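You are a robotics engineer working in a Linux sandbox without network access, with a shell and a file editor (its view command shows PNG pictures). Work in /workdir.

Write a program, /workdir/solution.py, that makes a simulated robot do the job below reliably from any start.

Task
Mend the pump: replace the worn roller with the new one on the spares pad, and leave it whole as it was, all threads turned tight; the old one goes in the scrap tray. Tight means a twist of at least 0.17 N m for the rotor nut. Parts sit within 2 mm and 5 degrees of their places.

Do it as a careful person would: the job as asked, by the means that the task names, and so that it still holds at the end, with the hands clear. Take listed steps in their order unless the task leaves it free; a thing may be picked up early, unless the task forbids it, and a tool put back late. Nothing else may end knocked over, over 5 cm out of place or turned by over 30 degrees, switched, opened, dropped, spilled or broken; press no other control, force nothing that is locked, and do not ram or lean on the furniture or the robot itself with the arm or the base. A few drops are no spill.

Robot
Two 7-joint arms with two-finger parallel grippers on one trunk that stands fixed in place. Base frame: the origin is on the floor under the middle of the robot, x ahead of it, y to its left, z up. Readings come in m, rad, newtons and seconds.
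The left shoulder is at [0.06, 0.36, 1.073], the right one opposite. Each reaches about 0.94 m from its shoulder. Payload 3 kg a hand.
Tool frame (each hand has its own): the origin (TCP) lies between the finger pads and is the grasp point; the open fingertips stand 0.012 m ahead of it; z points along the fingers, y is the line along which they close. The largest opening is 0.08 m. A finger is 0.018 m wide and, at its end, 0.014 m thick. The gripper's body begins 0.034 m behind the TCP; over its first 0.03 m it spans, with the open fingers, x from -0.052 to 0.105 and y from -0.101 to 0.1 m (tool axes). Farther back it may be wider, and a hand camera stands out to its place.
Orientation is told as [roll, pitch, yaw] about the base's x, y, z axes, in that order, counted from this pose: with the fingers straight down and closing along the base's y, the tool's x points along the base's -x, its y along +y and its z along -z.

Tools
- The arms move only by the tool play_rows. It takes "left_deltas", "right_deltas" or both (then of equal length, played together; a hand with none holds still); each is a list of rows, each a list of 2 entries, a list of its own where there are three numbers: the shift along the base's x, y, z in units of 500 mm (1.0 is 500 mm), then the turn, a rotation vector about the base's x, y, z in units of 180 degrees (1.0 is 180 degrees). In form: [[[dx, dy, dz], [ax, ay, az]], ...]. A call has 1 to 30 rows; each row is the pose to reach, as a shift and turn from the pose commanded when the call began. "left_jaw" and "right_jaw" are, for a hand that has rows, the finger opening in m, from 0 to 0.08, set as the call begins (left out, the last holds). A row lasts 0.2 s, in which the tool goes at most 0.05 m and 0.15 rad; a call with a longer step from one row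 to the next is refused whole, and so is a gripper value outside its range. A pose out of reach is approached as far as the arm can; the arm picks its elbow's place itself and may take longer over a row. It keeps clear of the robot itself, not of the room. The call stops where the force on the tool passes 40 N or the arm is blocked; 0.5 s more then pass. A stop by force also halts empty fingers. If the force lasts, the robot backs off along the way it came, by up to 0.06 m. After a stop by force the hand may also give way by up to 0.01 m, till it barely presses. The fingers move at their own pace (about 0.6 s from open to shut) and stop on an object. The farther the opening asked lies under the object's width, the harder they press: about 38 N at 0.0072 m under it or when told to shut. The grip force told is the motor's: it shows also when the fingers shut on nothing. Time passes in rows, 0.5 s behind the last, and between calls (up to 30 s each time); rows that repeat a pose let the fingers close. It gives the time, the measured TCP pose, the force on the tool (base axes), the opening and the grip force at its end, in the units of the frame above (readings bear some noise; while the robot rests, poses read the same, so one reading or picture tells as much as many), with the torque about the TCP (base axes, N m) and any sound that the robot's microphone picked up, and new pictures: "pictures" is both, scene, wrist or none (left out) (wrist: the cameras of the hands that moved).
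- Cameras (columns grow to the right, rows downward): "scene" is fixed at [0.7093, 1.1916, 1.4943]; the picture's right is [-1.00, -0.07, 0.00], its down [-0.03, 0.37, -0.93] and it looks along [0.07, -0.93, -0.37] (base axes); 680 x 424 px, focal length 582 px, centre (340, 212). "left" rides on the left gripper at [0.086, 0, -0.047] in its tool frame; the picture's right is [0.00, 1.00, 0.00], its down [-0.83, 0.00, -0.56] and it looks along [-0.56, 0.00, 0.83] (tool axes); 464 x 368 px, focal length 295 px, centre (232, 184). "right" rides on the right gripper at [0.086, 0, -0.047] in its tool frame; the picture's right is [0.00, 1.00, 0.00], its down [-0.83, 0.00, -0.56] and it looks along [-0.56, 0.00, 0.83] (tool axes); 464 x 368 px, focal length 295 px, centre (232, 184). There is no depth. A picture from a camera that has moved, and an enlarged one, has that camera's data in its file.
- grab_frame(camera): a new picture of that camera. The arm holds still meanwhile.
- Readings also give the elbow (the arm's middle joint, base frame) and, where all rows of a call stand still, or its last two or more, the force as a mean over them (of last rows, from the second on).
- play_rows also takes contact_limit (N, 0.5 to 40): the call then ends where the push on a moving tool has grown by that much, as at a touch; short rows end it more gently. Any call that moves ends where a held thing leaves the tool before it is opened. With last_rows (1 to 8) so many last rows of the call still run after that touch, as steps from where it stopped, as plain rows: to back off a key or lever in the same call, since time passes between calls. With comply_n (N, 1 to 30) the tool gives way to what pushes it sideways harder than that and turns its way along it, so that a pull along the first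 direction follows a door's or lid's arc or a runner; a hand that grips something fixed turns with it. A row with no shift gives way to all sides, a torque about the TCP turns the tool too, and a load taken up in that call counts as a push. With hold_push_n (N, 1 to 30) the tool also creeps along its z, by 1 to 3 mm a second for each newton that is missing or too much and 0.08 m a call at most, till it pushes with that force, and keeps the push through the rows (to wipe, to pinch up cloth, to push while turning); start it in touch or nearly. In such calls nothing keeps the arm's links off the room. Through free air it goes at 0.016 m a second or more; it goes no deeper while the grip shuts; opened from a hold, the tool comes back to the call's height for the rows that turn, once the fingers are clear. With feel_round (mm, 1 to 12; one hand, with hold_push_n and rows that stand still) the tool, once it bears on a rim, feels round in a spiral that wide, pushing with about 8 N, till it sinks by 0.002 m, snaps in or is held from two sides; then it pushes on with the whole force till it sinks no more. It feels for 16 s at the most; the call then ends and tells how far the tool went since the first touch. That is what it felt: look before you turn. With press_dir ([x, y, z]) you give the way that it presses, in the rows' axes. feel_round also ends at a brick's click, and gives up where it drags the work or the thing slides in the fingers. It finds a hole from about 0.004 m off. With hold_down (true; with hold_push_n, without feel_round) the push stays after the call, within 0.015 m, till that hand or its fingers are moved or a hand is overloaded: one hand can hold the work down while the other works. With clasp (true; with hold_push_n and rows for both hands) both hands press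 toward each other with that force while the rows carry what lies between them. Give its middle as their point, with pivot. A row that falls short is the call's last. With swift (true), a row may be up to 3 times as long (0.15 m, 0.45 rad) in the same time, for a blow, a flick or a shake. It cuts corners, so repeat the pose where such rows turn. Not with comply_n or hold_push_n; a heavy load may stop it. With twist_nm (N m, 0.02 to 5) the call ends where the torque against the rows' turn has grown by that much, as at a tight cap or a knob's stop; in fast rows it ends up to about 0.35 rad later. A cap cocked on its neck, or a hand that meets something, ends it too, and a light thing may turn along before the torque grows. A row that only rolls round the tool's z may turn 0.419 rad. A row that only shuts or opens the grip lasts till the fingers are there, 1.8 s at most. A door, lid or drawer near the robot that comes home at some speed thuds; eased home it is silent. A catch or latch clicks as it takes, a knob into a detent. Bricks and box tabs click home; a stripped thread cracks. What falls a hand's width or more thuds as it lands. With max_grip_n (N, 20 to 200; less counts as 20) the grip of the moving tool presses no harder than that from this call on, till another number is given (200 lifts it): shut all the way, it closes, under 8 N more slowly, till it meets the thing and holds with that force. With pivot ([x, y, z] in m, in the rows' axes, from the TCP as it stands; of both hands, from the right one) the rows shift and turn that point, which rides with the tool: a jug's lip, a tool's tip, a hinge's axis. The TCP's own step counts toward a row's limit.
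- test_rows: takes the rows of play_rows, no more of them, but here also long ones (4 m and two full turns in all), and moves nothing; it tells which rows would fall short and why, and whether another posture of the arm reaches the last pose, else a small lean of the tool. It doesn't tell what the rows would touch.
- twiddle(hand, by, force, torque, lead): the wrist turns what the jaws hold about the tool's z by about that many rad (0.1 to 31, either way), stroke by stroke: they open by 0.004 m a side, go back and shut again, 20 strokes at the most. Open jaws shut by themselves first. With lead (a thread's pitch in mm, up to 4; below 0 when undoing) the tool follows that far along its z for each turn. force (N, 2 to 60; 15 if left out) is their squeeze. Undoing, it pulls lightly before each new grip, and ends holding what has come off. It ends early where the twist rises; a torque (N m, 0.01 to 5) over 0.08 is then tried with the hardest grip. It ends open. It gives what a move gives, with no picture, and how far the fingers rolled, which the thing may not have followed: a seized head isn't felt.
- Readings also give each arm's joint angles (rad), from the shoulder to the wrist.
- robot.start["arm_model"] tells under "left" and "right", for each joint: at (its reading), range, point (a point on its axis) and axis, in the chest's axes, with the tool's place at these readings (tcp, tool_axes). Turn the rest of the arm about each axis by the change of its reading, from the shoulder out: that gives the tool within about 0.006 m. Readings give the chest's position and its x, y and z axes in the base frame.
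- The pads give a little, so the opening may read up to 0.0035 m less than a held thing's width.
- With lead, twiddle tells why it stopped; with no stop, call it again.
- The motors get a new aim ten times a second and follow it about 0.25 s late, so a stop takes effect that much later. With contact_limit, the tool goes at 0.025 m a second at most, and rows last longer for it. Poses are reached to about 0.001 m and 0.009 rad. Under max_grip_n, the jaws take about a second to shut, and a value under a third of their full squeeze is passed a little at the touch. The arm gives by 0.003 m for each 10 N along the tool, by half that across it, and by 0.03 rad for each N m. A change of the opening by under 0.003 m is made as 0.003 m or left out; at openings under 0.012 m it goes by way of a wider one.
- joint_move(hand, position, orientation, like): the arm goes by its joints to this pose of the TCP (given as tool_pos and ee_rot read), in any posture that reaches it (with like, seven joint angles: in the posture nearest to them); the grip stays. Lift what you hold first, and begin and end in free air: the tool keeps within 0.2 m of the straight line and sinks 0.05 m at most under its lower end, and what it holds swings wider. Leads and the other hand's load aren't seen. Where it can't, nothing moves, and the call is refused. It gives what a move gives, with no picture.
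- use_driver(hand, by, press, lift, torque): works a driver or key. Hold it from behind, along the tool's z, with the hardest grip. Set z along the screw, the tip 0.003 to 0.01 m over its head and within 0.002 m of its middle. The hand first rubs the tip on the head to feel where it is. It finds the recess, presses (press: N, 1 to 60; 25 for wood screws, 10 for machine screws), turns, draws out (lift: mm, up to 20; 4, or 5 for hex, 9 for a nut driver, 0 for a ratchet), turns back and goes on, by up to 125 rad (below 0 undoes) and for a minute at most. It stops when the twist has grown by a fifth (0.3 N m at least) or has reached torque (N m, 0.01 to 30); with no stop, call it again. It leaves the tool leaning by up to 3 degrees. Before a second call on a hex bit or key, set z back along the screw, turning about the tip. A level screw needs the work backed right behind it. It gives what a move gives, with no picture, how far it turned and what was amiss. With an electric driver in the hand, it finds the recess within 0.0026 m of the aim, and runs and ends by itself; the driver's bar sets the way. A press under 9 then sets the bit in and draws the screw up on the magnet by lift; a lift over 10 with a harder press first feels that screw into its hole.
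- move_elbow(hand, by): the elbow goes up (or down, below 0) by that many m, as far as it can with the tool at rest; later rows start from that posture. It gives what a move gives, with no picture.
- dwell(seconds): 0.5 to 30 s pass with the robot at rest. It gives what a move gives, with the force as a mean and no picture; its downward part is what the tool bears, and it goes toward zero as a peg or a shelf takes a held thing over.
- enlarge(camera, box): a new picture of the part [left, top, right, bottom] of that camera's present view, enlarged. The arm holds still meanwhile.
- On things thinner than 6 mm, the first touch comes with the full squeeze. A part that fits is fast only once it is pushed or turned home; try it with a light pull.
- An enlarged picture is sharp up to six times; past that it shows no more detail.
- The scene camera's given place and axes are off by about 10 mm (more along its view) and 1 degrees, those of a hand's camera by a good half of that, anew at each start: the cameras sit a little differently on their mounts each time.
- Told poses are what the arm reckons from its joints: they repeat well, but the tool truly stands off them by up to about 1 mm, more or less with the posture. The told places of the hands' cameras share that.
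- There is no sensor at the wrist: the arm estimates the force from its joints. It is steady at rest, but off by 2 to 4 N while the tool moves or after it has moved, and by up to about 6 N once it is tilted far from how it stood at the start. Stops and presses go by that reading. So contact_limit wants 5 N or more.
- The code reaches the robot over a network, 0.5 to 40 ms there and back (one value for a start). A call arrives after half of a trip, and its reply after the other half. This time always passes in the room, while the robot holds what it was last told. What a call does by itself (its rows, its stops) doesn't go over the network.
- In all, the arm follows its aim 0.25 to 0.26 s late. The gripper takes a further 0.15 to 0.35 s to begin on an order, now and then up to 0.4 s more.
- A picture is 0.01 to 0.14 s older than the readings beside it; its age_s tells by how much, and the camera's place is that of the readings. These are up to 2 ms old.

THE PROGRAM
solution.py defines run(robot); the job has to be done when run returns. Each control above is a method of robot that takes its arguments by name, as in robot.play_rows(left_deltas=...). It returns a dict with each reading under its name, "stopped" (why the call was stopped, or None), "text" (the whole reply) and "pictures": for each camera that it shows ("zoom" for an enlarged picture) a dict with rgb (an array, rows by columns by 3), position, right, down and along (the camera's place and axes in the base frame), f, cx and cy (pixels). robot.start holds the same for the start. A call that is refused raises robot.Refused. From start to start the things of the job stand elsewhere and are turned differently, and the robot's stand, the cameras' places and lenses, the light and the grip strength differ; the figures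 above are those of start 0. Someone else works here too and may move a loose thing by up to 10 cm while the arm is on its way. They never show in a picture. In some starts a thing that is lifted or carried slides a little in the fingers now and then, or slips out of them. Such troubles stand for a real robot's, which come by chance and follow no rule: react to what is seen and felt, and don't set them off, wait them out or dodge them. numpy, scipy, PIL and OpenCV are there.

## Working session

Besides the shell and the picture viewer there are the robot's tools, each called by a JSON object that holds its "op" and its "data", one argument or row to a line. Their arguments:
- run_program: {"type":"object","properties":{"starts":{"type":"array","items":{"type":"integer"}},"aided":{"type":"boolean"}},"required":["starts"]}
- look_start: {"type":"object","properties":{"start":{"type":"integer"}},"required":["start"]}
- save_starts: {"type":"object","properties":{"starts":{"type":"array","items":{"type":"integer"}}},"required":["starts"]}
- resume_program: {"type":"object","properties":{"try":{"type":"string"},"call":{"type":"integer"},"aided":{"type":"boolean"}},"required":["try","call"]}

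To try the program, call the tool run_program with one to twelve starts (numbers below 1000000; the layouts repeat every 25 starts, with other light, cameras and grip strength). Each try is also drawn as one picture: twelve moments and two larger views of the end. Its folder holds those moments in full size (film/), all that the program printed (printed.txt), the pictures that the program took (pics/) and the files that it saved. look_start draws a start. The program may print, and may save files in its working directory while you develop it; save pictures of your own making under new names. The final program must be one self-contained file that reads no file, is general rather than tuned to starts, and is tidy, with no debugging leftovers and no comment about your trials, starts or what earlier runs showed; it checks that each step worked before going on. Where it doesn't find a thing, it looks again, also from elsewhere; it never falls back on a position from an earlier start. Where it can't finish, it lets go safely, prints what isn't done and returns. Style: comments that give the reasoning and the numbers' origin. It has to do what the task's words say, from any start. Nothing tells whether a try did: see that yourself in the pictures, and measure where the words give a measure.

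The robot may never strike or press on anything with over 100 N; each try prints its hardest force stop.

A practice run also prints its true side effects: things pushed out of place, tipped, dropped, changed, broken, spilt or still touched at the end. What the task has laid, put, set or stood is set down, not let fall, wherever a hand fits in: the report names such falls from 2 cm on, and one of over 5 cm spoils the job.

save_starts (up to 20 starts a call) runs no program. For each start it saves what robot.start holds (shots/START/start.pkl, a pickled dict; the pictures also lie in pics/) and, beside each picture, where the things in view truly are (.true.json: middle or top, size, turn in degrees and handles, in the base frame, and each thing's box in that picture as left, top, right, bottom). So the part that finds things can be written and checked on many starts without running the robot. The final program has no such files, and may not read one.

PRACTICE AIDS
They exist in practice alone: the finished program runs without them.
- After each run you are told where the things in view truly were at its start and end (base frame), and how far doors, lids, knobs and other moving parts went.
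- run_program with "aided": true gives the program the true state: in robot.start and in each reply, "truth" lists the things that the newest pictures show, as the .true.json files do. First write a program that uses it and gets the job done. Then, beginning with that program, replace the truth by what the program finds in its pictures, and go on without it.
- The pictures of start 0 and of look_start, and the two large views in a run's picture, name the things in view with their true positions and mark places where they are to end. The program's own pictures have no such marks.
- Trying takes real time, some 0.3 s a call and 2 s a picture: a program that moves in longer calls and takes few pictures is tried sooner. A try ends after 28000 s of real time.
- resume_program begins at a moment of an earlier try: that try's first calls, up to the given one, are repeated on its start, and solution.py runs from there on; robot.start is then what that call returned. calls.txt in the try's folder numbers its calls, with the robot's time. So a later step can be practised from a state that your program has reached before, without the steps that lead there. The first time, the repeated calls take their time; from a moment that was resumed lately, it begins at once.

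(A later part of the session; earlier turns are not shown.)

```bash
cd /workdir; ls; ls dev; cat dev/mk.sh; wc -l dev/sol.py; sed -n 1,420p dev/sol.py
```

```text
dev
pics
runs
shots
solution.py
start0
calls.py
dm.py
e1.py
e2.py
e3.py
e4.py
e5.py
e6.py
e7.py
e8.py
ed.py
edges.py
h.py
harvest.py
hv
hvlib.py
inh.py
ins.py
lay.py
lg.sh
lib.py
m.png
m13.pkl
m_scene0.png
m_scene1.png
m_w0.png
m_w1.png
m_w2.png
mk.sh
mont.py
mounts.pkl
rec.py
replay.py
slips.py
sol.py
sol_v1.py
src
sv_cache.py
t1.py
t2.py
t3.py
t_cal.py
t_cal2.py
t_coarse.py
t_col.py
t_dim.py
t_dim2.py
t_ex.py
t_fit.py
t_ih.py
t_map.py
t_q.py
t_sv.py
t_sv2.py
t_sv3.py
t_v.py
tw.py
vis0.py
#!/bin/bash
cd /workdir
if [ "$1" = final ]; then grep -v '#DEV' dev/sol.py > solution.py; else cat dev/sol.py dev/rec.py | sed "s/^SAB=None/SAB=${1:-None}/" > solution.py; fi
python3 -c "import solution"
1203 dev/sol.py
"""Replace the worn roller of a peristaltic pump."""
from dataclasses import dataclass, field
from itertools import combinations

import cv2
import numpy as np
from scipy.optimize import least_squares
from scipy.spatial.transform import Rotation

UP = np.array([0.0, 0.0, 1.0])
USUAL_BENCH = 0.87
FINGERTIP, PAD_MIDDLE, STAND_OFF = 0.012, 0.007, 0.038
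ARM_LENGTH, WRIST_OFFSET, HAND_LENGTH = 0.719, 0.088, 0.207
PITCH, THREAD_TURNS = 0.001, 6
SHAFT_TOP, PIN_TOP, TRACK_TOP = 0.120, 0.097, 0.080
TRAY_FLOOR, TRAY_RIM, PAD_TOP = 0.004, 0.025, 0.003
THIRD = 2 * np.pi / 3
FLIP = Rotation.from_euler("y", np.pi)


class Stuck(Exception):
    """The job cannot go on."""


class Mishap(Exception):
    """A step went wrong in a way that another attempt may mend."""


class Slipped(Mishap):
    """The held part left the fingers."""


# ---------------------------------------------------------------- geometry

def about_z(angle):
    return Rotation.from_rotvec(np.multiply.outer(angle, UP))


def towards(angle):
    return np.stack([np.cos(angle), np.sin(angle), 0 * angle], axis=-1)


def wrap(angle, period=2 * np.pi):
    return (angle + period / 2) % period - period / 2


def distance(a, b):
    return np.linalg.norm(np.asarray(a)[..., :2] - np.asarray(b)[..., :2], axis=-1)


def lean_and_yaw(attitude):
    *_, z, w = attitude.as_quat()
    yaw = wrap(2 * np.arctan2(z, w))
    return (attitude * about_z(-yaw)).as_rotvec(), yaw


def pairings(*choices):
    return [values.ravel() for values in np.meshgrid(*choices, indexing="ij")]


# ---------------------------------------------------------------- the parts

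def rim(points, outward, face, convex):
    end = np.broadcast_to(face * UP, points.shape)
    return np.c_[points, np.cross(UP, outward), end, outward if convex else end, np.zeros(len(points))].reshape(-1, 4, 13)


def circle(radius, z, face, middle=0, convex=True, arcs=12):
    outward = towards(np.linspace(0, 2 * np.pi, 4 * arcs, endpoint=False))
    return rim(middle + radius * outward + z * UP, outward, face, convex)


def hole(radius, z, face, middle=0):
    return circle(radius, z, face, middle, convex=False, arcs=6)


def cylinder(radius, bottom, top):
    heights = np.linspace(bottom, top, 2 + 4 * round((top - bottom) / 0.007))[1:-1]
    flanks = [[*(z * UP), *(side * UP), *UP, *-UP, radius] for side in (1, -1) for z in heights]
    return np.concatenate([circle(radius, bottom, -1), circle(radius, top, 1), np.reshape(flanks, (-1, 4, 13))])


def rounded_triangle(corners, radius, z, face):
    rims = []
    for corner, following in zip(corners, np.roll(corners, -1, axis=0)):
        outward = towards(np.arctan2(corner[1], corner[0]) + np.linspace(-THIRD / 2, THIRD / 2, 16))
        rims.append(rim(corner + (radius - 0.0004) * outward + z * UP, outward, face, True))
        side = np.linspace(corner, following, 24) + radius * outward[-1] + z * UP
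        rims.append(rim(side, np.tile(outward[-1], (24, 1)), face, True))
    return np.concatenate(rims)


PINS = 0.028 * towards(np.pi + np.arange(3) * THIRD)
KNOB_RIMS = np.concatenate([circle(0.014, 0.104, 1), circle(0.014, 0.099, -1), circle(0.011, 0.082, -1)])
NUT_RIMS = np.concatenate([cylinder(0.0122, 0.004, 0.014), hole(0.0033, 0.014, 1), hole(0.0033, 0, -1),
                           circle(0.008, 0, -1, convex=False)])
PLATE_RIMS = np.concatenate([rounded_triangle(PINS, 0.012, 0.005, 1), rounded_triangle(PINS, 0.012, 0, -1),
                             circle(0.013, 0.016, 1), hole(0.0033, 0.016, 1), hole(0.0033, 0, -1),
                             *(hole(0.003, z, face, pin) for pin in PINS for z, face in ((0.005, 1), (0, -1)))])
ROLLER_RIMS = np.concatenate([cylinder(0.0104, 0, 0.028), hole(0.003, 0.028, 1), hole(0.003, 0, -1)])
ROTOR_RIMS = np.concatenate([circle(0.038, 0, 1, arcs=24), *(circle(0.0104, 0.028, 1, pin) for pin in PINS[1:])])

BLACK = ((-0.12, 0.16), (-0.14, 0.22), (-9, -0.7))
PALE = ((-0.14, 0.16), (-0.14, 0.22), (-1.4, 9))
BRASS = ((0.1, 0.47), (0.68, 9), (-9, 9))
BLUE = ((-0.65, -0.12), (-0.75, -0.18), (-9, 9))
BROWN = ((0.24, 0.6), (0.24, 0.7), (-9, 9))
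RED = ((0.68, 9), (-0.25, 0.25), (-9, 9))
GREEN = ((-9, -0.38), (0.05, 0.55), (-9, 9))


@dataclass(eq=False)
class Part:
    name: str
    rims: np.ndarray
    radius: float
    height: float
    seat: float
    colour: tuple
    blob: tuple
    match: float = 0.45
    entry: float = 0.0
    width: float = 0.0
    grip_height: float = 0.0
    keyed: bool = False
    tumbles: bool = False
    place: np.ndarray = field(default_factory=lambda: np.zeros(3))
    attitude: Rotation = field(default_factory=Rotation.identity)
    spot: np.ndarray = None

    @property
    def axis(self):
        return self.attitude.apply(UP)

    @property
    def yaw(self):
        return lean_and_yaw(self.attitude)[1]

    @property
    def middle(self):
        return self.place + self.axis * self.height / 2

    @property
    def top(self):
        return self.middle[2] + self.half_height(self.axis)

    def half_height(self, axis):
        return self.height / 2 * abs(axis[..., 2]) + self.radius * np.hypot(axis[..., 0], axis[..., 1])

    def put(self, middle, attitude):
        self.place, self.attitude = middle - attitude.apply(UP) * self.height / 2, attitude


@dataclass
class Grip:
    middle: np.ndarray
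    attitude: Rotation

    @property
    def straight(self):
        return self.attitude.apply(UP)[2] > 0.999


# ---------------------------------------------------------------- pictures

def blur(image, sigma):
    return cv2.GaussianBlur(image, (0, 0), sigma)


def ramp(value, low, high):
    return np.clip((value - low) / (high - low), 0, 1).astype(np.float32)


class Grid:
    def __init__(self, middle, size, cell):
        self.cell = cell
        self.corner = np.asarray(middle)[:2] - np.asarray(size) / 2
        self.shape = (round(size[0] / cell), round(size[1] / cell))

    def place(self, cells):
        return self.corner + np.asarray(cells) * self.cell

    def places(self):
        return self.place(np.moveaxis(np.indices(self.shape), 0, -1))

    def peak(self, image):
        return self.place(np.unravel_index(image.argmax(), self.shape))

    def read(self, image, places):
        cells = np.clip(np.rint((places[..., :2] - self.corner) / self.cell).astype(int), 0, np.array(self.shape) - 1)
        return image[cells[..., 0], cells[..., 1]]

    def disc(self, radius):
        return cv2.getStructuringElement(cv2.MORPH_ELLIPSE, (2 * round(radius / self.cell) + 1,) * 2)

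    def ring_mean(self, image, inner, outer):
        half = int(outer / self.cell)
        radius = np.hypot(*np.mgrid[-half:half + 1, -half:half + 1]) * self.cell
        ring = ((radius >= inner) & (radius <= outer)).astype(np.float32)
        return cv2.filter2D(image, -1, ring / ring.sum())

    def swell(self, image, margin):
        return cv2.dilate(np.float32(image), self.disc(margin))

    def room(self, blocked):
        return cv2.distanceTransform(np.uint8(~blocked), cv2.DIST_L2, 5) * self.cell


class Camera:
    def __init__(self):
        self.mount = np.zeros(6)
        self.white = None


class View:
    def __init__(self, picture, camera):
        self.camera, self.f = camera, picture["f"]
        self.centre = np.array([picture["cx"], picture["cy"]]) - 0.5
        self.told_place = np.array(picture["position"], float)
        self.told_axes = Rotation.from_matrix(np.column_stack([picture[k] for k in ("right", "down", "along")]))
        self.clear_rows = int(self.centre[1] + 0.22 * self.f)
        colour = np.log(np.asarray(picture["rgb"], np.float32) + 8)
        if camera.white is None:
            camera.white = np.median(colour[:self.clear_rows], axis=(0, 1))
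        self.colour = colour - camera.white
        self.grey = self.colour.mean(axis=2)
        self.masks = {}

    def mask(self, colour):
        if colour not in self.masks:
            red, green, blue = cv2.split(blur(self.colour, 1))
            self.masks[colour] = np.min([ramp(np.minimum(value - low, high - value), -0.05, 0.05) for value, (low, high)
                                         in zip((red - green, green - blue, (red + green + blue) / 3), colour)], axis=0)
        return self.masks[colour]

    def pose(self):
        shift, turn = np.split(self.camera.mount, 2)
        return self.told_place + self.told_axes.apply(shift), (self.told_axes * Rotation.from_rotvec(turn)).as_matrix()

    def project(self, points):
        place, axes = self.pose()
        local = (points - place) @ axes
        return self.centre + self.f * local[..., :2] / np.maximum(local[..., 2:], 1e-3)

    def on_level(self, pixels, z):
        place, axes = self.pose()
        rays = np.c_[(pixels - self.centre) / self.f, np.ones(len(pixels))] @ axes.T
        return place[:2] + rays[:, :2] * (z - place[2]) / rays[:, 2:]

    def from_above(self, image, grid, z):
        place, axes = self.pose()
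        lens = np.array([[self.f, 0, self.centre[0]], [0, self.f, self.centre[1]], [0, 0, 1]])
        plane = np.column_stack([(0, grid.cell, 0), (grid.cell, 0, 0), np.r_[grid.corner, z] - place])
        return cv2.warpPerspective(image[:self.clear_rows], lens @ axes.T @ plane, grid.shape[::-1],
                                   flags=cv2.INTER_LINEAR | cv2.WARP_INVERSE_MAP)

    def covers(self, grid, z, margin):
        seen = self.from_above(np.ones_like(self.grey), grid, z)
        return cv2.erode(seen, grid.disc(margin)) > 0.99


def grain(view, grid, z):
    flat = view.from_above(view.grey, grid, z)
    fine = blur(flat, 0.8) - blur(flat, 3)
    return view.covers(grid, z, 0.005) * fine / np.sqrt(blur(fine ** 2, 5) + 1e-4)


def match_patches(first, second, reach, half=16):
    found, wide = [], half + reach
    for row in range(wide, first.shape[0] - wide, 24):
        for col in range(wide, first.shape[1] - wide, 24):
            patch = np.s_[row - half:row + half, col - half:col + half]
            if not (first[patch].all() and second[patch].all()):
                continue
            window = second[row - wide:row + wide, col - wide:col + wide]
            fit = cv2.matchTemplate(window, first[patch], cv2.TM_CCOEFF_NORMED)
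            _, best, _, (j, i) = cv2.minMaxLoc(fit)
            if best < 0.55 or not (0 < i < 2 * reach and 0 < j < 2 * reach):
                continue
            before, after = np.array([fit[i - 1, j], fit[i, j - 1]]), np.array([fit[i + 1, j], fit[i, j + 1]])
            sharpness = 2 * best - before - after
            if sharpness.min() > 0.04:
                found.append([(row, col), (row + i - reach, col + j - reach) + (after - before) / (2 * sharpness)])
    return np.reshape(found, (-1, 2, 2))


def calibrate(views, grid, bench):
    camera = views[0].camera
    for reach in (30, 20, 4):
        pairs = []
        for (a, grain_a), (b, grain_b) in combinations([(view, grain(view, grid, bench)) for view in views], 2):
            places = np.insert(grid.place(match_patches(grain_a, grain_b, reach)), 2, bench, axis=2)
            pairs.append((a, a.project(places[:, 0]), b, b.project(places[:, 1])))
        weights = np.concatenate([np.full((len(in_a), 1), np.sqrt(4 / (len(in_a) + 12))) for _, in_a, _, _ in pairs])

        def misfit(mount):
            camera.mount = mount
            gaps = np.concatenate([a.on_level(in_a, bench) - b.on_level(in_b, bench) for a, in_a, b, in_b in pairs])
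            return np.r_[(weights * np.arcsinh(gaps / 0.0005)).ravel(), mount / 0.006]

        camera.mount = least_squares(misfit, camera.mount, x_scale=0.01, method="lm").x
    return len(weights) > 150


def bare_bench(views, grid, z):
    agreement = np.zeros(grid.shape, np.float32)
    for a, b in combinations([grain(view, grid, z) for view in views], 2):
        energy = np.sqrt((blur(a * a, 4) + 0.05) * (blur(b * b, 4) + 0.05))
        for shift in ((0, 0), (0, 1), (1, 0), (0, -1), (-1, 0)):
            agreement = np.maximum(agreement, blur(a * np.roll(b, shift, (0, 1)), 4) / energy)
    bare = cv2.morphologyEx(np.uint8(blur(agreement, 2) > 0.62), cv2.MORPH_CLOSE, grid.disc(0.004))
    return cv2.morphologyEx(bare, cv2.MORPH_OPEN, grid.disc(0.012)) > 0


def mean_over_views(views, grid, z, score):
    seen = [view.covers(grid, z, 0.012) for view in views]
    return np.sum([covered * score(view) for view, covered in zip(views, seen)], axis=0) / (np.sum(seen, axis=0) + 0.5)


def coloured_patch(views, grid, z, colour):
    share = mean_over_views(views, grid, z, lambda view: view.from_above(view.mask(colour), grid, z))
    mask = cv2.morphologyEx(np.uint8(share > 0.4), cv2.MORPH_OPEN, grid.disc(0.004))
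    outlines = [cv2.convexHull(outline) for outline in cv2.findContours(mask, cv2.RETR_EXTERNAL, cv2.CHAIN_APPROX_SIMPLE)[0]]
    return cv2.drawContours(0 * mask, sorted(outlines, key=cv2.contourArea)[-1:], -1, 1, cv2.FILLED) > 0


def likeness(views, grid, part, foot):
    level, face, *around = part.blob

    def score(view):
        image = view.from_above(view.mask(part.colour) * (1 + view.grey * (part.colour is PALE)), grid, foot + level)
        return grid.ring_mean(image, *face) - np.max([grid.ring_mean(image, *ring) for ring in around], axis=0)

    return mean_over_views(views, grid, foot + level, score)


def novelty(earlier, grid, z):
    def score(view):
        change = view.from_above(view.colour, grid, z) - earlier[view].from_above(earlier[view].colour, grid, z)
        change = np.linalg.norm(blur(change, 0.7) - blur(change, 8), axis=2)
        change = change / (change + 0.15)
        return grid.ring_mean(change, 0, 0.01) - grid.ring_mean(change, 0.024, 0.032)

    return mean_over_views(list(earlier), grid, z, score)


def pump_likeness(views, grid, z):
    total = 0
    for view in views:
        blue = view.mask(BLUE)
        dark = ramp(-blur(view.grey, 1), 0.1, 0.4) * (1 - blue)
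        total += (grid.ring_mean(view.from_above(blue, grid, z), 0, 0.032)
                  * grid.ring_mean(view.from_above(dark, grid, z - 0.02), 0.046, 0.06))
    return total / len(views)


def contrast(view, part, places, turns, gap, offset=0.0):
    eye, axes = view.pose()
    turns, places = np.float32(axes.T @ turns), np.float32((places - eye) @ axes)
    vectors = (np.float32(part.rims[..., :12]).reshape(-1, 3) @ turns.transpose(0, 2, 1)).reshape(len(turns), -1, 4, 4, 3)
    points = vectors[..., 0, :] + places[:, None, None]
    across = np.cross(points, vectors[..., 1, :])
    across /= np.linalg.norm(across, axis=-1, keepdims=True)
    image = blur(np.dstack([view.colour, view.mask(part.colour)]), max(0.7, 0.6 * gap * view.f / np.linalg.norm(places[0])))
    sides = []
    for shift in (offset - gap, offset + gap):
        spots = points + np.float32(part.rims[..., 12:] + shift) * across
        pixels = np.float32(view.centre + view.f * spots[..., :2] / spots[..., 2:]).reshape(len(turns), -1, 2)
        seen = cv2.remap(image, pixels, None, cv2.INTER_LINEAR, borderValue=(np.nan,) * 4)
        sides.append(seen.reshape(len(turns), -1, 4, 4).mean(axis=2))
    in_sight = np.sum(vectors[:, :, 1, 2:] * points[:, :, 1:2], axis=3).min(axis=2) <= 0
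    step = np.linalg.norm((sides[1] - sides[0]) * (1, 1, 1, MW), axis=2)
    return np.where(in_sight, step, np.nan), np.maximum(*sides)[..., 3]


MW, GMAX = 0.5, 0.002


def fit(views, part, place, attitude, doubts):
    random = np.random.default_rng(0)
    spread = np.diag(doubts)[np.flatnonzero(doubts)]
    pivot = part.rims[..., 2].mean() * UP
    size = np.abs(part.rims[..., :3] - pivot).max()

    def posed(trials):
        changes = trials @ spread
        turns = (attitude * Rotation.from_rotvec(changes[:, 3:])).as_matrix()
        return place + attitude.apply(pivot) + changes[:, :3] - turns @ pivot, turns

    def contrasts(*arguments):
        return np.concatenate([contrast(view, part, *arguments) for view in views], axis=2)

    trials = random.uniform(-1, 1, (700 * len(spread), len(spread)))
    for _ in range(12):
        scatter = np.max(np.std(trials @ spread, axis=0) * (1, 1, 1, size, size, size))
        steps, own = contrasts(*posed(trials), np.clip(0.5 * scatter, 0.00025 * len(views), min(GMAX, size / 10)))
        best = trials[np.argsort(-np.nansum(own * steps / (steps + 0.15), axis=1))[:25]]
        trials = random.multivariate_normal(best[:10].mean(axis=0), 1.5 * np.cov(best.T), 100 * len(spread))
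    places, turns = posed(best.mean(axis=0, keepdims=True))
    (inside, _), (on, own), (outside, _) = (contrasts(places, turns, 0.0003, offset) for offset in (-0.0009, 0, 0.0009))
    sharp = (on > 1.2 * np.maximum(inside, outside) + 0.01) & (own > 0.3)
    return sharp.sum() / max(np.isfinite(on).sum(), on.size / 3), places[0], Rotation.from_matrix(turns[0])


# ---------------------------------------------------------------- one arm

class Hand:
    def __init__(self, robot, name):
        self.robot, self.name, self.reading = robot, name, robot.start
        self.side = 1 if name == "left" else -1
        model = robot.start["arm_model"][name]
        self.shoulder = np.add(robot.start["chest position"], model["point"][0])
        self.roll_sign = np.sign(model["axis"][6][2])
        self.roll_range = np.sort(self.roll_sign * np.array(model["range"][6]))
        self.aim = self.attitude
        self.camera = Camera()
        self.trued = False
        self.holding = None
        self.heard = ""
```

```bash
cd /workdir; sed -n 420,820p dev/sol.py
```

```text
    def read(self, what):
        return np.array(self.reading[f"{self.name}_{what}"])

    @property
    def tcp(self):
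        return self.read("tool_pos")

    @property
    def attitude(self):
        return Rotation.from_euler("xyz", self.read("ee_rot"))

    @property
    def yaw(self):
        return lean_and_yaw(self.attitude)[1]

    @property
    def wrist_roll(self):
        return self.roll_sign * self.read("joint angles")[6]

    def spare_reach(self, points, attitudes=about_z(0)):
        along, across = np.split(attitudes.inv().apply(points - self.shoulder)[..., ::-1], [1], axis=-1)
        return ARM_LENGTH - np.hypot(along[..., 0] + HAND_LENGTH, np.linalg.norm(across, axis=-1) - WRIST_OFFSET)

    def roll_for(self, points, attitudes):
        wrist = points + attitudes.apply(UP * HAND_LENGTH) - self.shoulder
        forearm = attitudes.inv().apply(towards(np.arctan2(wrist[..., 1], wrist[..., 0])) - 0.4 * UP)
        return -np.arctan2(forearm[..., 1], forearm[..., 0])

    def reaches(self, points, attitudes):
        off_centre = abs(wrap(self.roll_for(points, attitudes) - self.roll_range.mean()))
        return (self.spare_reach(points, attitudes) > 0.002) & (off_centre < np.ptp(self.roll_range) / 2 - 0.35)

    def within_reach(self, point, attitude):
        axis = np.cross(point - self.shoulder, UP)
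        for lean in np.arange(0, 0.9, 0.01):
            leant = Rotation.from_rotvec(lean * axis / np.linalg.norm(axis)) * attitude
            if self.spare_reach(point, leant) > 0:
                return leant
        raise Mishap("a place is out of the arm's reach")

    def play(self, rows, jaw=None, **options):
        options[f"{self.name}_deltas"] = [[list(shift / 0.5), list(turn / np.pi)] for shift, turn in rows]
        if jaw is not None:
            options[f"{self.name}_jaw"] = jaw
        self.reading = self.robot.play_rows(**options)
        self.heard += str(self.reading.get("heard"))
        stopped = self.reading["stopped"] or ""
        if self.holding and ("left the tool" in stopped or self.read("finger_gap") < self.holding.width - 0.008):
            raise Slipped(f"the {self.holding.name} slipped out of the fingers")
        return stopped

    def go(self, point, attitude, step, **options):
        self.aim = self.aim if attitude is None else attitude
        end = self.within_reach(point, self.aim)
        end_lean, end_yaw = lean_and_yaw(end)
        for _ in range(8):
            lean, yaw = lean_and_yaw(self.attitude)
            middle = self.roll_range.mean() - self.wrist_roll
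            roll = middle + wrap(self.roll_for(point, end) - self.roll_for(self.tcp, self.attitude) - middle)
            shift, tip, turn = point - self.tcp, end_lean - lean, roll + wrap(end_yaw - yaw - roll)
            count = 1 + int(max(np.linalg.norm(shift) / step, (abs(turn) + np.linalg.norm(tip)) / 0.14))
            rows = []
            for share in np.arange(1, min(count, 26) + 1) / count:
                between = Rotation.from_rotvec(lean + share * tip) * about_z(yaw + share * turn)
                rows.append((share * shift, (between * self.attitude.inv()).as_rotvec()))
            stopped = self.play(rows, **options)
            if stopped or len(rows) == count:
                return stopped
        return "the arm makes no headway"

    def move(self, point, attitude=None, jaw=None, **options):
        stopped = self.go(point, attitude, 0.02 if self.holding else 0.04, jaw=jaw, **options)
        if stopped:
            raise Mishap(stopped)

    def settle(self, point, attitude=None):
        for _ in range(3):
            self.move(point, attitude)
            if np.linalg.norm(self.tcp - point) < 0.0005:
                break
        if np.linalg.norm(self.tcp - point) > 0.002 or (self.attitude * self.aim.inv()).magnitude() > 0.06:
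            raise Mishap("the arm fell short of its pose")

    def feel_to(self, point, force=7):
        return bool(self.go(point, None, 0.0015, contact_limit=force))

    def shift(self, rise, count=1, **options):
        return self.play([(UP * rise * (i + 1) / count, 0 * UP) for i in range(count)], **options)

    def press(self, force):
        self.shift(0, 8, hold_push_n=force)

    def set_jaws(self, opening):
        self.shift(0, 2, jaw=opening)

    def roll(self, angle, rise, step=0.4, **options):
        count = 1 + int(abs(angle) / step)
        stopped = self.play([(UP * rise * share, UP * angle * share) for share in np.arange(1, count + 1) / count], **options)
        self.aim = about_z(self.yaw)
        return stopped

    def look(self):
        self.whole_view = View(self.robot.grab_frame(camera=self.name)["pictures"][self.name], self.camera)
        self.whole_attitude, self.whole_tcp = self.attitude, self.tcp
        return self.whole_view

    def look_at(self, point, radius):
        point = self.whole_tcp + (self.whole_attitude * self.attitude.inv()).apply(point - self.tcp)
        view = self.whole_view
        size = np.array(view.grey.shape[::-1])
        share = np.clip(2 * view.f * radius / np.linalg.norm(point - view.told_place) / size[1], 1 / 6, 0.9)
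        corner = np.clip(view.project(point) - share * size / 2, 0, (1 - share) * size)
        box = [int(edge) for edge in (*corner, *(corner + share * size))]
        return View(self.robot.enlarge(camera=self.name, box=box)["pictures"]["zoom"], self.camera)


def hand_outline(width):
    points = [(x, y, z) for x, z in ((-0.04, 0.034), (-0.02, 0.034), (0, 0.034), (0.02, 0.034), (0.036, 0.034), (0.051, 0.043))
              for y in np.linspace(-0.101, 0.101, 15)]
    points += [(x, y, z) for x, z in ((-0.055, 0.035), (-0.07, 0.036), (-0.085, 0.044), (-0.099, 0.052), (-0.118, 0.09))
               for y in (-0.03, -0.01, 0.01, 0.03)]
    points += [(*(0.055 * towards(angle))[:2], z) for angle in np.arange(8) * np.pi / 4 for z in (0.08, 0.12, 0.16, 0.2, 0.24)]
    points += [(x, side * (width / 2 + 0.006 + y), z) for x in (-0.009, 0.009) for side in (1, -1)
               for y, z in ((0, -FINGERTIP), (0.007, -FINGERTIP), (0.014, -FINGERTIP), (0.02, 0.01), (0.026, 0.025))]
    return np.array(points)


# ---------------------------------------------------------------- the job

YAWS = np.radians(np.arange(-180, 180, 10))
SURVEY = [(-0.09, 0.30, 0.26, 0), (-0.03, 0.26, 0.21, 1.2), (-0.03, 0.26, 0.21, -1.2),
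          (-0.03, 0.26, 0.21, 0), (0.0, 0.14, 0.28, 0), (-0.11, 0.08, 0.26, 0)]


class Job:
    def __init__(self, robot):
        self.robot = robot
        self.hands = [Hand(robot, "left"), Hand(robot, "right")]
        self.hand = self.pump_hand = self.grip = self.stray = None
        self.bench = USUAL_BENCH
        self.guard = Part("guard", KNOB_RIMS, radius=0.063, height=0.104, seat=0.050, entry=TRACK_TOP, match=0.55,
                          width=0.028, grip_height=0.097, colour=BLACK, blob=(0.093, (0, 0.011), (0.026, 0.032)))
        self.nut = Part("rotor nut", NUT_RIMS, radius=0.0125, height=0.014, seat=0.107, entry=SHAFT_TOP, tumbles=True,
                        width=0.025, grip_height=0.014, colour=BRASS, blob=(0.012, (0.005, 0.011), (0.017, 0.023)))
        self.plate = Part("rotor plate", PLATE_RIMS, radius=0.041, height=0.016, seat=0.091, entry=SHAFT_TOP, keyed=True,
                          width=0.026, grip_height=0.019, colour=BLUE, blob=(0.005, (0, 0.026), (0.044, 0.052)), match=0.33)
        roller = dict(rims=ROLLER_RIMS, radius=0.0105, height=0.028, seat=0.063, entry=PIN_TOP, tumbles=True,
                      width=0.021, grip_height=0.027)
        self.worn = Part("worn roller", colour=BROWN, blob=(0.018, (0, 0.009), (0.022, 0.028)), **roller)
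        self.new = Part("new roller", colour=PALE, blob=(0.029, (0.005, 0.009), (0, 0.002), (0.012, 0.017)), **roller)
        self.rotor = Part("rotor", ROTOR_RIMS, radius=0.039, height=0.034, seat=0.063, keyed=True, match=0.36,
                          colour=PALE, blob=(0.008, (0, 0.032), (0.046, 0.058)))
        self.parts = [self.guard, self.nut, self.plate, self.worn, self.new]
        self.fitted = [self.worn, self.plate, self.nut, self.guard]
        self.engaged = THREAD_TURNS

    # ------------------------------------------------------------ getting about

    def at(self, place, height):
        return np.r_[place[:2], self.bench + height]

    def use(self, hand):
        if self.hand not in (None, hand):
            self.withdraw()
        self.hand = hand

    def pump_hands(self):
        spare = [hand.spare_reach(self.at(self.rotor.place, 0.16)) for hand in self.hands]
        return [hand for hand, reach in zip(self.hands, spare) if reach >= min(max(spare), 0.01)]

    def choose_hand(self, place, hands=None):
        point = self.at(place, 0.06)
        self.use(max(hands or self.hands, key=lambda hand: min(hand.spare_reach(point), 0.02) + 0.005 * (hand is self.hand)))

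    def withdraw(self):
        hand = self.hand
        hand.move(np.r_[hand.tcp[:2], max(hand.tcp[2], self.bench + 0.2)])
        hand.move(hand.shoulder + (0.39, hand.side * 0.09, 0.15), about_z(0), jaw=0.08)

    def safe_level(self):
        held = self.hand.holding
        tallest = max([self.bench + SHAFT_TOP] + [part.top for part in self.parts if part is not held])
        hanging = held.grip_height + (0 if self.grip.straight else held.radius / 2) if held else 0
        return tallest + 0.014 + max(hanging, FINGERTIP + 0.005)

    def rise(self):
        if self.hand.tcp[2] < self.safe_level() - 0.003:
            self.hand.move(np.r_[self.hand.tcp[:2], self.safe_level()])

    def travel(self, point, attitude, jaw=None):
        self.rise()
        self.hand.move(np.r_[point[:2], max(point[2], self.safe_level())], attitude, jaw)
        if point[2] < self.safe_level():
            self.hand.move(point, contact_limit=12)

    def look_from(self, point, yaw=0.0):
        self.travel(point, about_z(yaw), jaw=0.08)
        return self.hand.look()

    # ------------------------------------------------------------ the first look round

    def find_pump(self):
        grid, level = Grid((0.7, 0), (0.7, 1.3), 0.004), self.bench + self.plate.seat
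        views = [View(self.robot.start["pictures"][hand.name], hand.camera) for hand in self.hands]
        for aside in (0.2, 0.4, None):
            score = pump_likeness(views, grid, level)
            if score.max() > 0.1:
                return self.place_pump(grid.peak(score), 0.0)
            if aside is None:
                raise Stuck("the pump is not in sight")
            for hand in self.hands:
                hand.move(self.at((0.58, hand.side * aside), 0.35), about_z(0))
            views = [hand.look() for hand in self.hands]

    def place_pump(self, middle, yaw):
        self.rotor.place, self.rotor.attitude = self.at(middle, self.rotor.seat), about_z(yaw)
        for part in self.fitted:
            part.place, part.attitude = self.seat_of(part), self.rotor.attitude

    def seat_of(self, part):
        offset = self.rotor.attitude.apply(PINS[0]) if part in (self.worn, self.new) else 0
        return self.at(self.rotor.place + offset, part.seat + (part is self.nut) * (THREAD_TURNS - self.engaged) * PITCH)

    def look_round(self, hand):
        self.use(hand)
        return [self.look_from(self.at(self.origin + (ahead, hand.side * aside, 0), height), yaw)
                for ahead, aside, height, yaw in SURVEY]

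    def survey(self):
        self.find_pump()
        self.origin = pump = self.rotor.place
        self.hands.sort(key=lambda hand: hand.spare_reach(pump))
        self.hand = self.hands[1]
        self.first_views = {hand: self.look_round(hand) for hand in self.hands}

        def calibrate_both():
            for hand, views in self.first_views.items():
                if not calibrate(views, Grid(pump + (0, hand.side * 0.22, 0), (0.42, 0.52), 0.001), self.bench):
                    raise Stuck(f"the {hand.name} camera shows too little of the bench to be calibrated")

        calibrate_both()
        views, near = sum(self.first_views.values(), []), Grid(pump, (0.2, 0.2), 0.002)
        self.place_pump(near.peak(pump_likeness(views, near, self.bench + self.plate.seat + 0.005)), 0.0)
        self.map_bench(views)
        self.measure_pump(true_up=False)
        self.bench = self.gauge(self.guard, 0.025) - self.guard.seat - self.guard.height
        calibrate_both()
        self.place_pump(self.rotor.place, 0.0)
        self.new.place = next(iter(self.candidates(self.new, views, {})), self.at(pump, 0))
        for part in (self.guard, self.plate, self.nut):
            part.spot, _ = self.plan_parking(part, Grip(UP * (part.height / 2 - part.grip_height), about_z(0)))

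    def map_bench(self, views):
        self.grid = grid = Grid(self.rotor.place + (0.03, 0, 0), (0.56, 1.1), 0.0012)
        self.places = grid.places()
        self.tray = coloured_patch(views, grid, self.bench + 0.6 * TRAY_RIM, RED)
        self.pad = coloured_patch(views, grid, self.bench + PAD_TOP, GREEN)
        bare = bare_bench(views, grid, self.bench)
        known = bare | self.tray | self.pad | (np.abs(self.places - self.rotor.place[:2]).max(axis=2) < 0.1)
        self.table = grid.room(~(cv2.morphologyEx(np.uint8(known), cv2.MORPH_CLOSE, grid.disc(0.025)) > 0)) > 0.012
        self.bare = bare & self.table
        self.surroundings = 1.4 * np.maximum(grid.room(self.table) - 0.006, 0) * (self.places[..., 0] > self.rotor.place[0] - 0.08)

    def find_tray(self):
        for _ in range(4):
            if self.tray.any():
                middle = self.tray_middle()
                self.choose_hand(middle)
                views = [self.look_from(self.at(middle + (-0.06, aside, 0), 0.22)) for aside in (0, self.hand.side * 0.06)]
            else:
                middle, views = None, self.look_round(self.hands[0]) + self.look_round(self.hands[1])
            self.tray = coloured_patch(views, self.grid, self.bench + 0.6 * TRAY_RIM, RED)
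            self.tray &= self.tray.sum() * self.grid.cell ** 2 > 0.002
            if middle is not None and self.tray.any() and distance(middle, self.tray_middle()) < 0.015:
                return
        raise Stuck("the scrap tray is not to be found")

    def tray_middle(self):
        return self.at(np.mean(self.places[self.tray], axis=0), TRAY_FLOOR)

    # ------------------------------------------------------------ room for the hand

    def heights(self, without):
        tray = self.tray * np.where(self.grid.room(~self.tray) < 0.008, TRAY_RIM, TRAY_FLOOR)
        squared = about_z(wrap(self.rotor.yaw, THIRD)).as_matrix()[:2, :2]
        along, across = np.moveaxis((self.places - self.rotor.place[:2]) @ squared, 2, 0)
        shapes = [((abs(along) < 0.075) & (abs(across) < 0.075), 0.05),
                  ((abs(along + 0.08) < 0.011) & (abs(abs(across) - 0.043) < 0.008), 0.04)]
        shapes += [(np.hypot(along, across) < radius, top) for radius, top in
                   ((0.06, 0.058), (0.054, TRACK_TOP), (self.rotor.radius, PIN_TOP - 0.006), (0.004, SHAFT_TOP))]
        for part in self.parts:
            if part is not without:
                radius = max(part.radius, distance(part.place, part.middle) + 0.5 * part.radius)
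                shapes.append((distance(self.places, part.middle) < radius, part.top - self.bench))
                if part.spot is not None:
                    shapes.append((distance(self.places, part.spot) < part.radius, part.height + PAD_TOP))
        return np.max([self.surroundings, tray, self.pad * PAD_TOP] + [inside * top for inside, top in shapes], axis=0)

    def best_pose(self, part, points, attitudes, costs):
        costs = np.where(self.hand.reaches(points, attitudes), costs, np.inf)
        heights, outline = self.heights(part), hand_outline(part.width)
        outline = np.r_[outline, outline + UP * STAND_OFF]
        maps = [(self.bench + self.grid.swell(heights, margin), price)
                for margin, price in ((0.002, np.inf), (0.005, 0.2), (0.009, 0.1), (0.016, 0.1))]
        least, best = np.inf, None
        for batch in np.array_split(np.argsort(costs), 1 + len(costs) // 1000):
            if costs[batch[0]] >= least:
                break
            hands = points[batch, None] + outline @ attitudes[batch].as_matrix().transpose(0, 2, 1)
            totals = costs[batch] + sum(np.where((hands[..., 2] < self.grid.read(tops, hands) + 0.0005).any(axis=1), price, 0)
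                                        for tops, price in maps)
            if totals.min() < least:
                least, best = totals.min(), batch[totals.argmin()]
        if best is None:
            raise Mishap(f"there is no room for the hand at the {part.name}")
        print(f"P {part.name} {np.round(points[best], 3)} {np.round(attitudes[best].as_euler('ZYX', degrees=True))} cost {costs[best]:.2f} {least:.2f}")  #DEV
        return best

    def plan_grip(self, part):
        slant = 180 if part.tumbles else 10
        yaws, pitches, backs = pairings(YAWS, np.radians(np.arange(-slant, slant + 1, 5)), PAD_MIDDLE + np.arange(3) * 0.0017)
        attitudes = part.attitude * about_z(yaws - part.yaw) * Rotation.from_euler("y", pitches[:, None])
        wrists = attitudes.apply(UP)
        points = part.place + part.axis * (part.grip_height - PAD_MIDDLE) + backs[:, None] * wrists
        costs = (abs(pitches) + 0.3 * (pitches != 0) + 40 * backs + 0.02 * attitudes.magnitude()
                 + np.where(wrists[:, 2] < 0.5, np.inf, 0))
        best = self.best_pose(part, points, attitudes, costs)
        return points[best], attitudes[best]

    def plan_rest(self, part, grip, spots, spot_costs):
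        yaws, pitches = pairings(YAWS, np.radians(np.arange(-60, 61, 5)))
        attitudes = Rotation.from_euler("ZY", np.c_[yaws, pitches])
        axes = (attitudes * grip.attitude).apply(UP)
        tilts = np.arccos(np.clip(abs(axes[:, 2]) if part in (self.worn, self.new) else axes[:, 2], -1, 1))
        costs = 0.02 * abs(yaws) + np.select(
            [tilts < 0.4, part.tumbles & (abs(tilts - np.pi / 2) < 0.1), tilts > np.pi - 0.1],
            [2 * tilts, 1.5 + 0.3 * axes[:, 0] + abs(axes[:, 2]), 3.0], np.inf)
        i, j = pairings(np.arange(len(spots)), np.flatnonzero(np.isfinite(costs)))
        middles = spots[i] + UP * part.half_height(axes[j])[:, None]
        best = self.best_pose(part, middles - attitudes[j].apply(grip.middle), attitudes[j], spot_costs[i] + costs[j])
        return spots[i[best]], attitudes[j[best]]

    def plan_parking(self, part, grip):
        heights, grid = self.heights(part), self.grid
        spots = []
        for floor, ground, margin in ((0, self.bare, part.radius + 0.008), (PAD_TOP, self.pad, max(0.025, 0.7 * part.radius))):
            fits = (grid.room(~ground) > margin) & (grid.room(heights > floor + 0.001) > part.radius + 0.008)
            spots.append(np.insert(self.places[::7, ::7][fits[::7, ::7]], 2, self.bench + floor, axis=1))
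        spots = np.concatenate(spots)
        if not len(spots):
            raise Stuck(f"there is no room on the bench for the {part.name}")
        others = [other.spot if other in self.fitted else other.place for other in self.parts if other is not part]
        others = [place for place in others if place is not None] + [self.tray_middle()] * bool(self.tray.any())
        apart = part.radius + (0.13 if part is self.guard else 0.06)
        costs = (distance(spots, self.rotor.place)
                 + 1.0 * (np.max([hand.spare_reach(spots + UP * (part.height + 0.04)) for hand in self.pump_hands()], axis=0) < 0.005)
                 + 4 * np.maximum(0.07 - grid.read(grid.room(~self.table), spots), 0)
                 + 5 * sum(np.maximum(apart - distance(spots, place), 0) for place in others))
        return self.plan_rest(part, grip, spots, costs)

    # ------------------------------------------------------------ finding parts

    def view_point(self, part):
        return np.r_[part.middle[:2], max(part.top + 0.055, self.safe_level())]

    def close_up(self, part, doubt):
        reach = np.abs(part.rims[..., :2]).max()
        return self.hand.look_at(part.place + part.axis * part.rims[..., 2].mean(), reach + doubt + 0.012)

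    def measure(self, part, doubt):
        doubts = (doubt, doubt, 0, 0, 0, 0.15 * part.keyed)
        match, place, attitude = fit([self.close_up(part, doubt)], part, part.place, part.attitude, doubts)
        print(f"M {part.name} {np.round(place, 4)} d{np.round((place - part.place)[:2] * 1000, 1)} yaw {lean_and_yaw(attitude)[1]:.3f} q{match:.2f}")  #DEV
        if match >= part.match:
            part.place, part.attitude = place, attitude
        return match >= part.match

    def examine(self, part):
        views = []
        for yaw in (0.8, -0.8):
            self.travel(self.view_point(part), about_z(yaw), jaw=0.08)
            views.append(self.close_up(part, 0.018))
        return self.recognise(part, views)

    def recognise(self, part, views):
        level, spin = about_z(part.yaw), THIRD / 2 * part.keyed
        guesses = [(level, 0), (level, 0.55)]
        if part in (self.nut, self.plate):
            guesses += [(FLIP, 0), (FLIP, 0.55)]
        if part.tumbles:
            guesses += [(Rotation.from_euler("ZY", (heading, np.pi / 2)), 0.4) for heading in np.arange(8) * np.pi / 4]
        heights = self.heights(part)
        support = self.grid.swell(heights, part.radius + 0.004)
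        best, log = (part.match, None, None), []
        for attitude, tilt in guesses:
            if best[0] > 0.8:
                break
            place = part.middle - attitude.apply(UP) * part.height / 2
            match, place, attitude = fit(views, part, place, attitude, (0.016, 0.016, 0.016, tilt, tilt, spin))
            if tilt or part.keyed:
```

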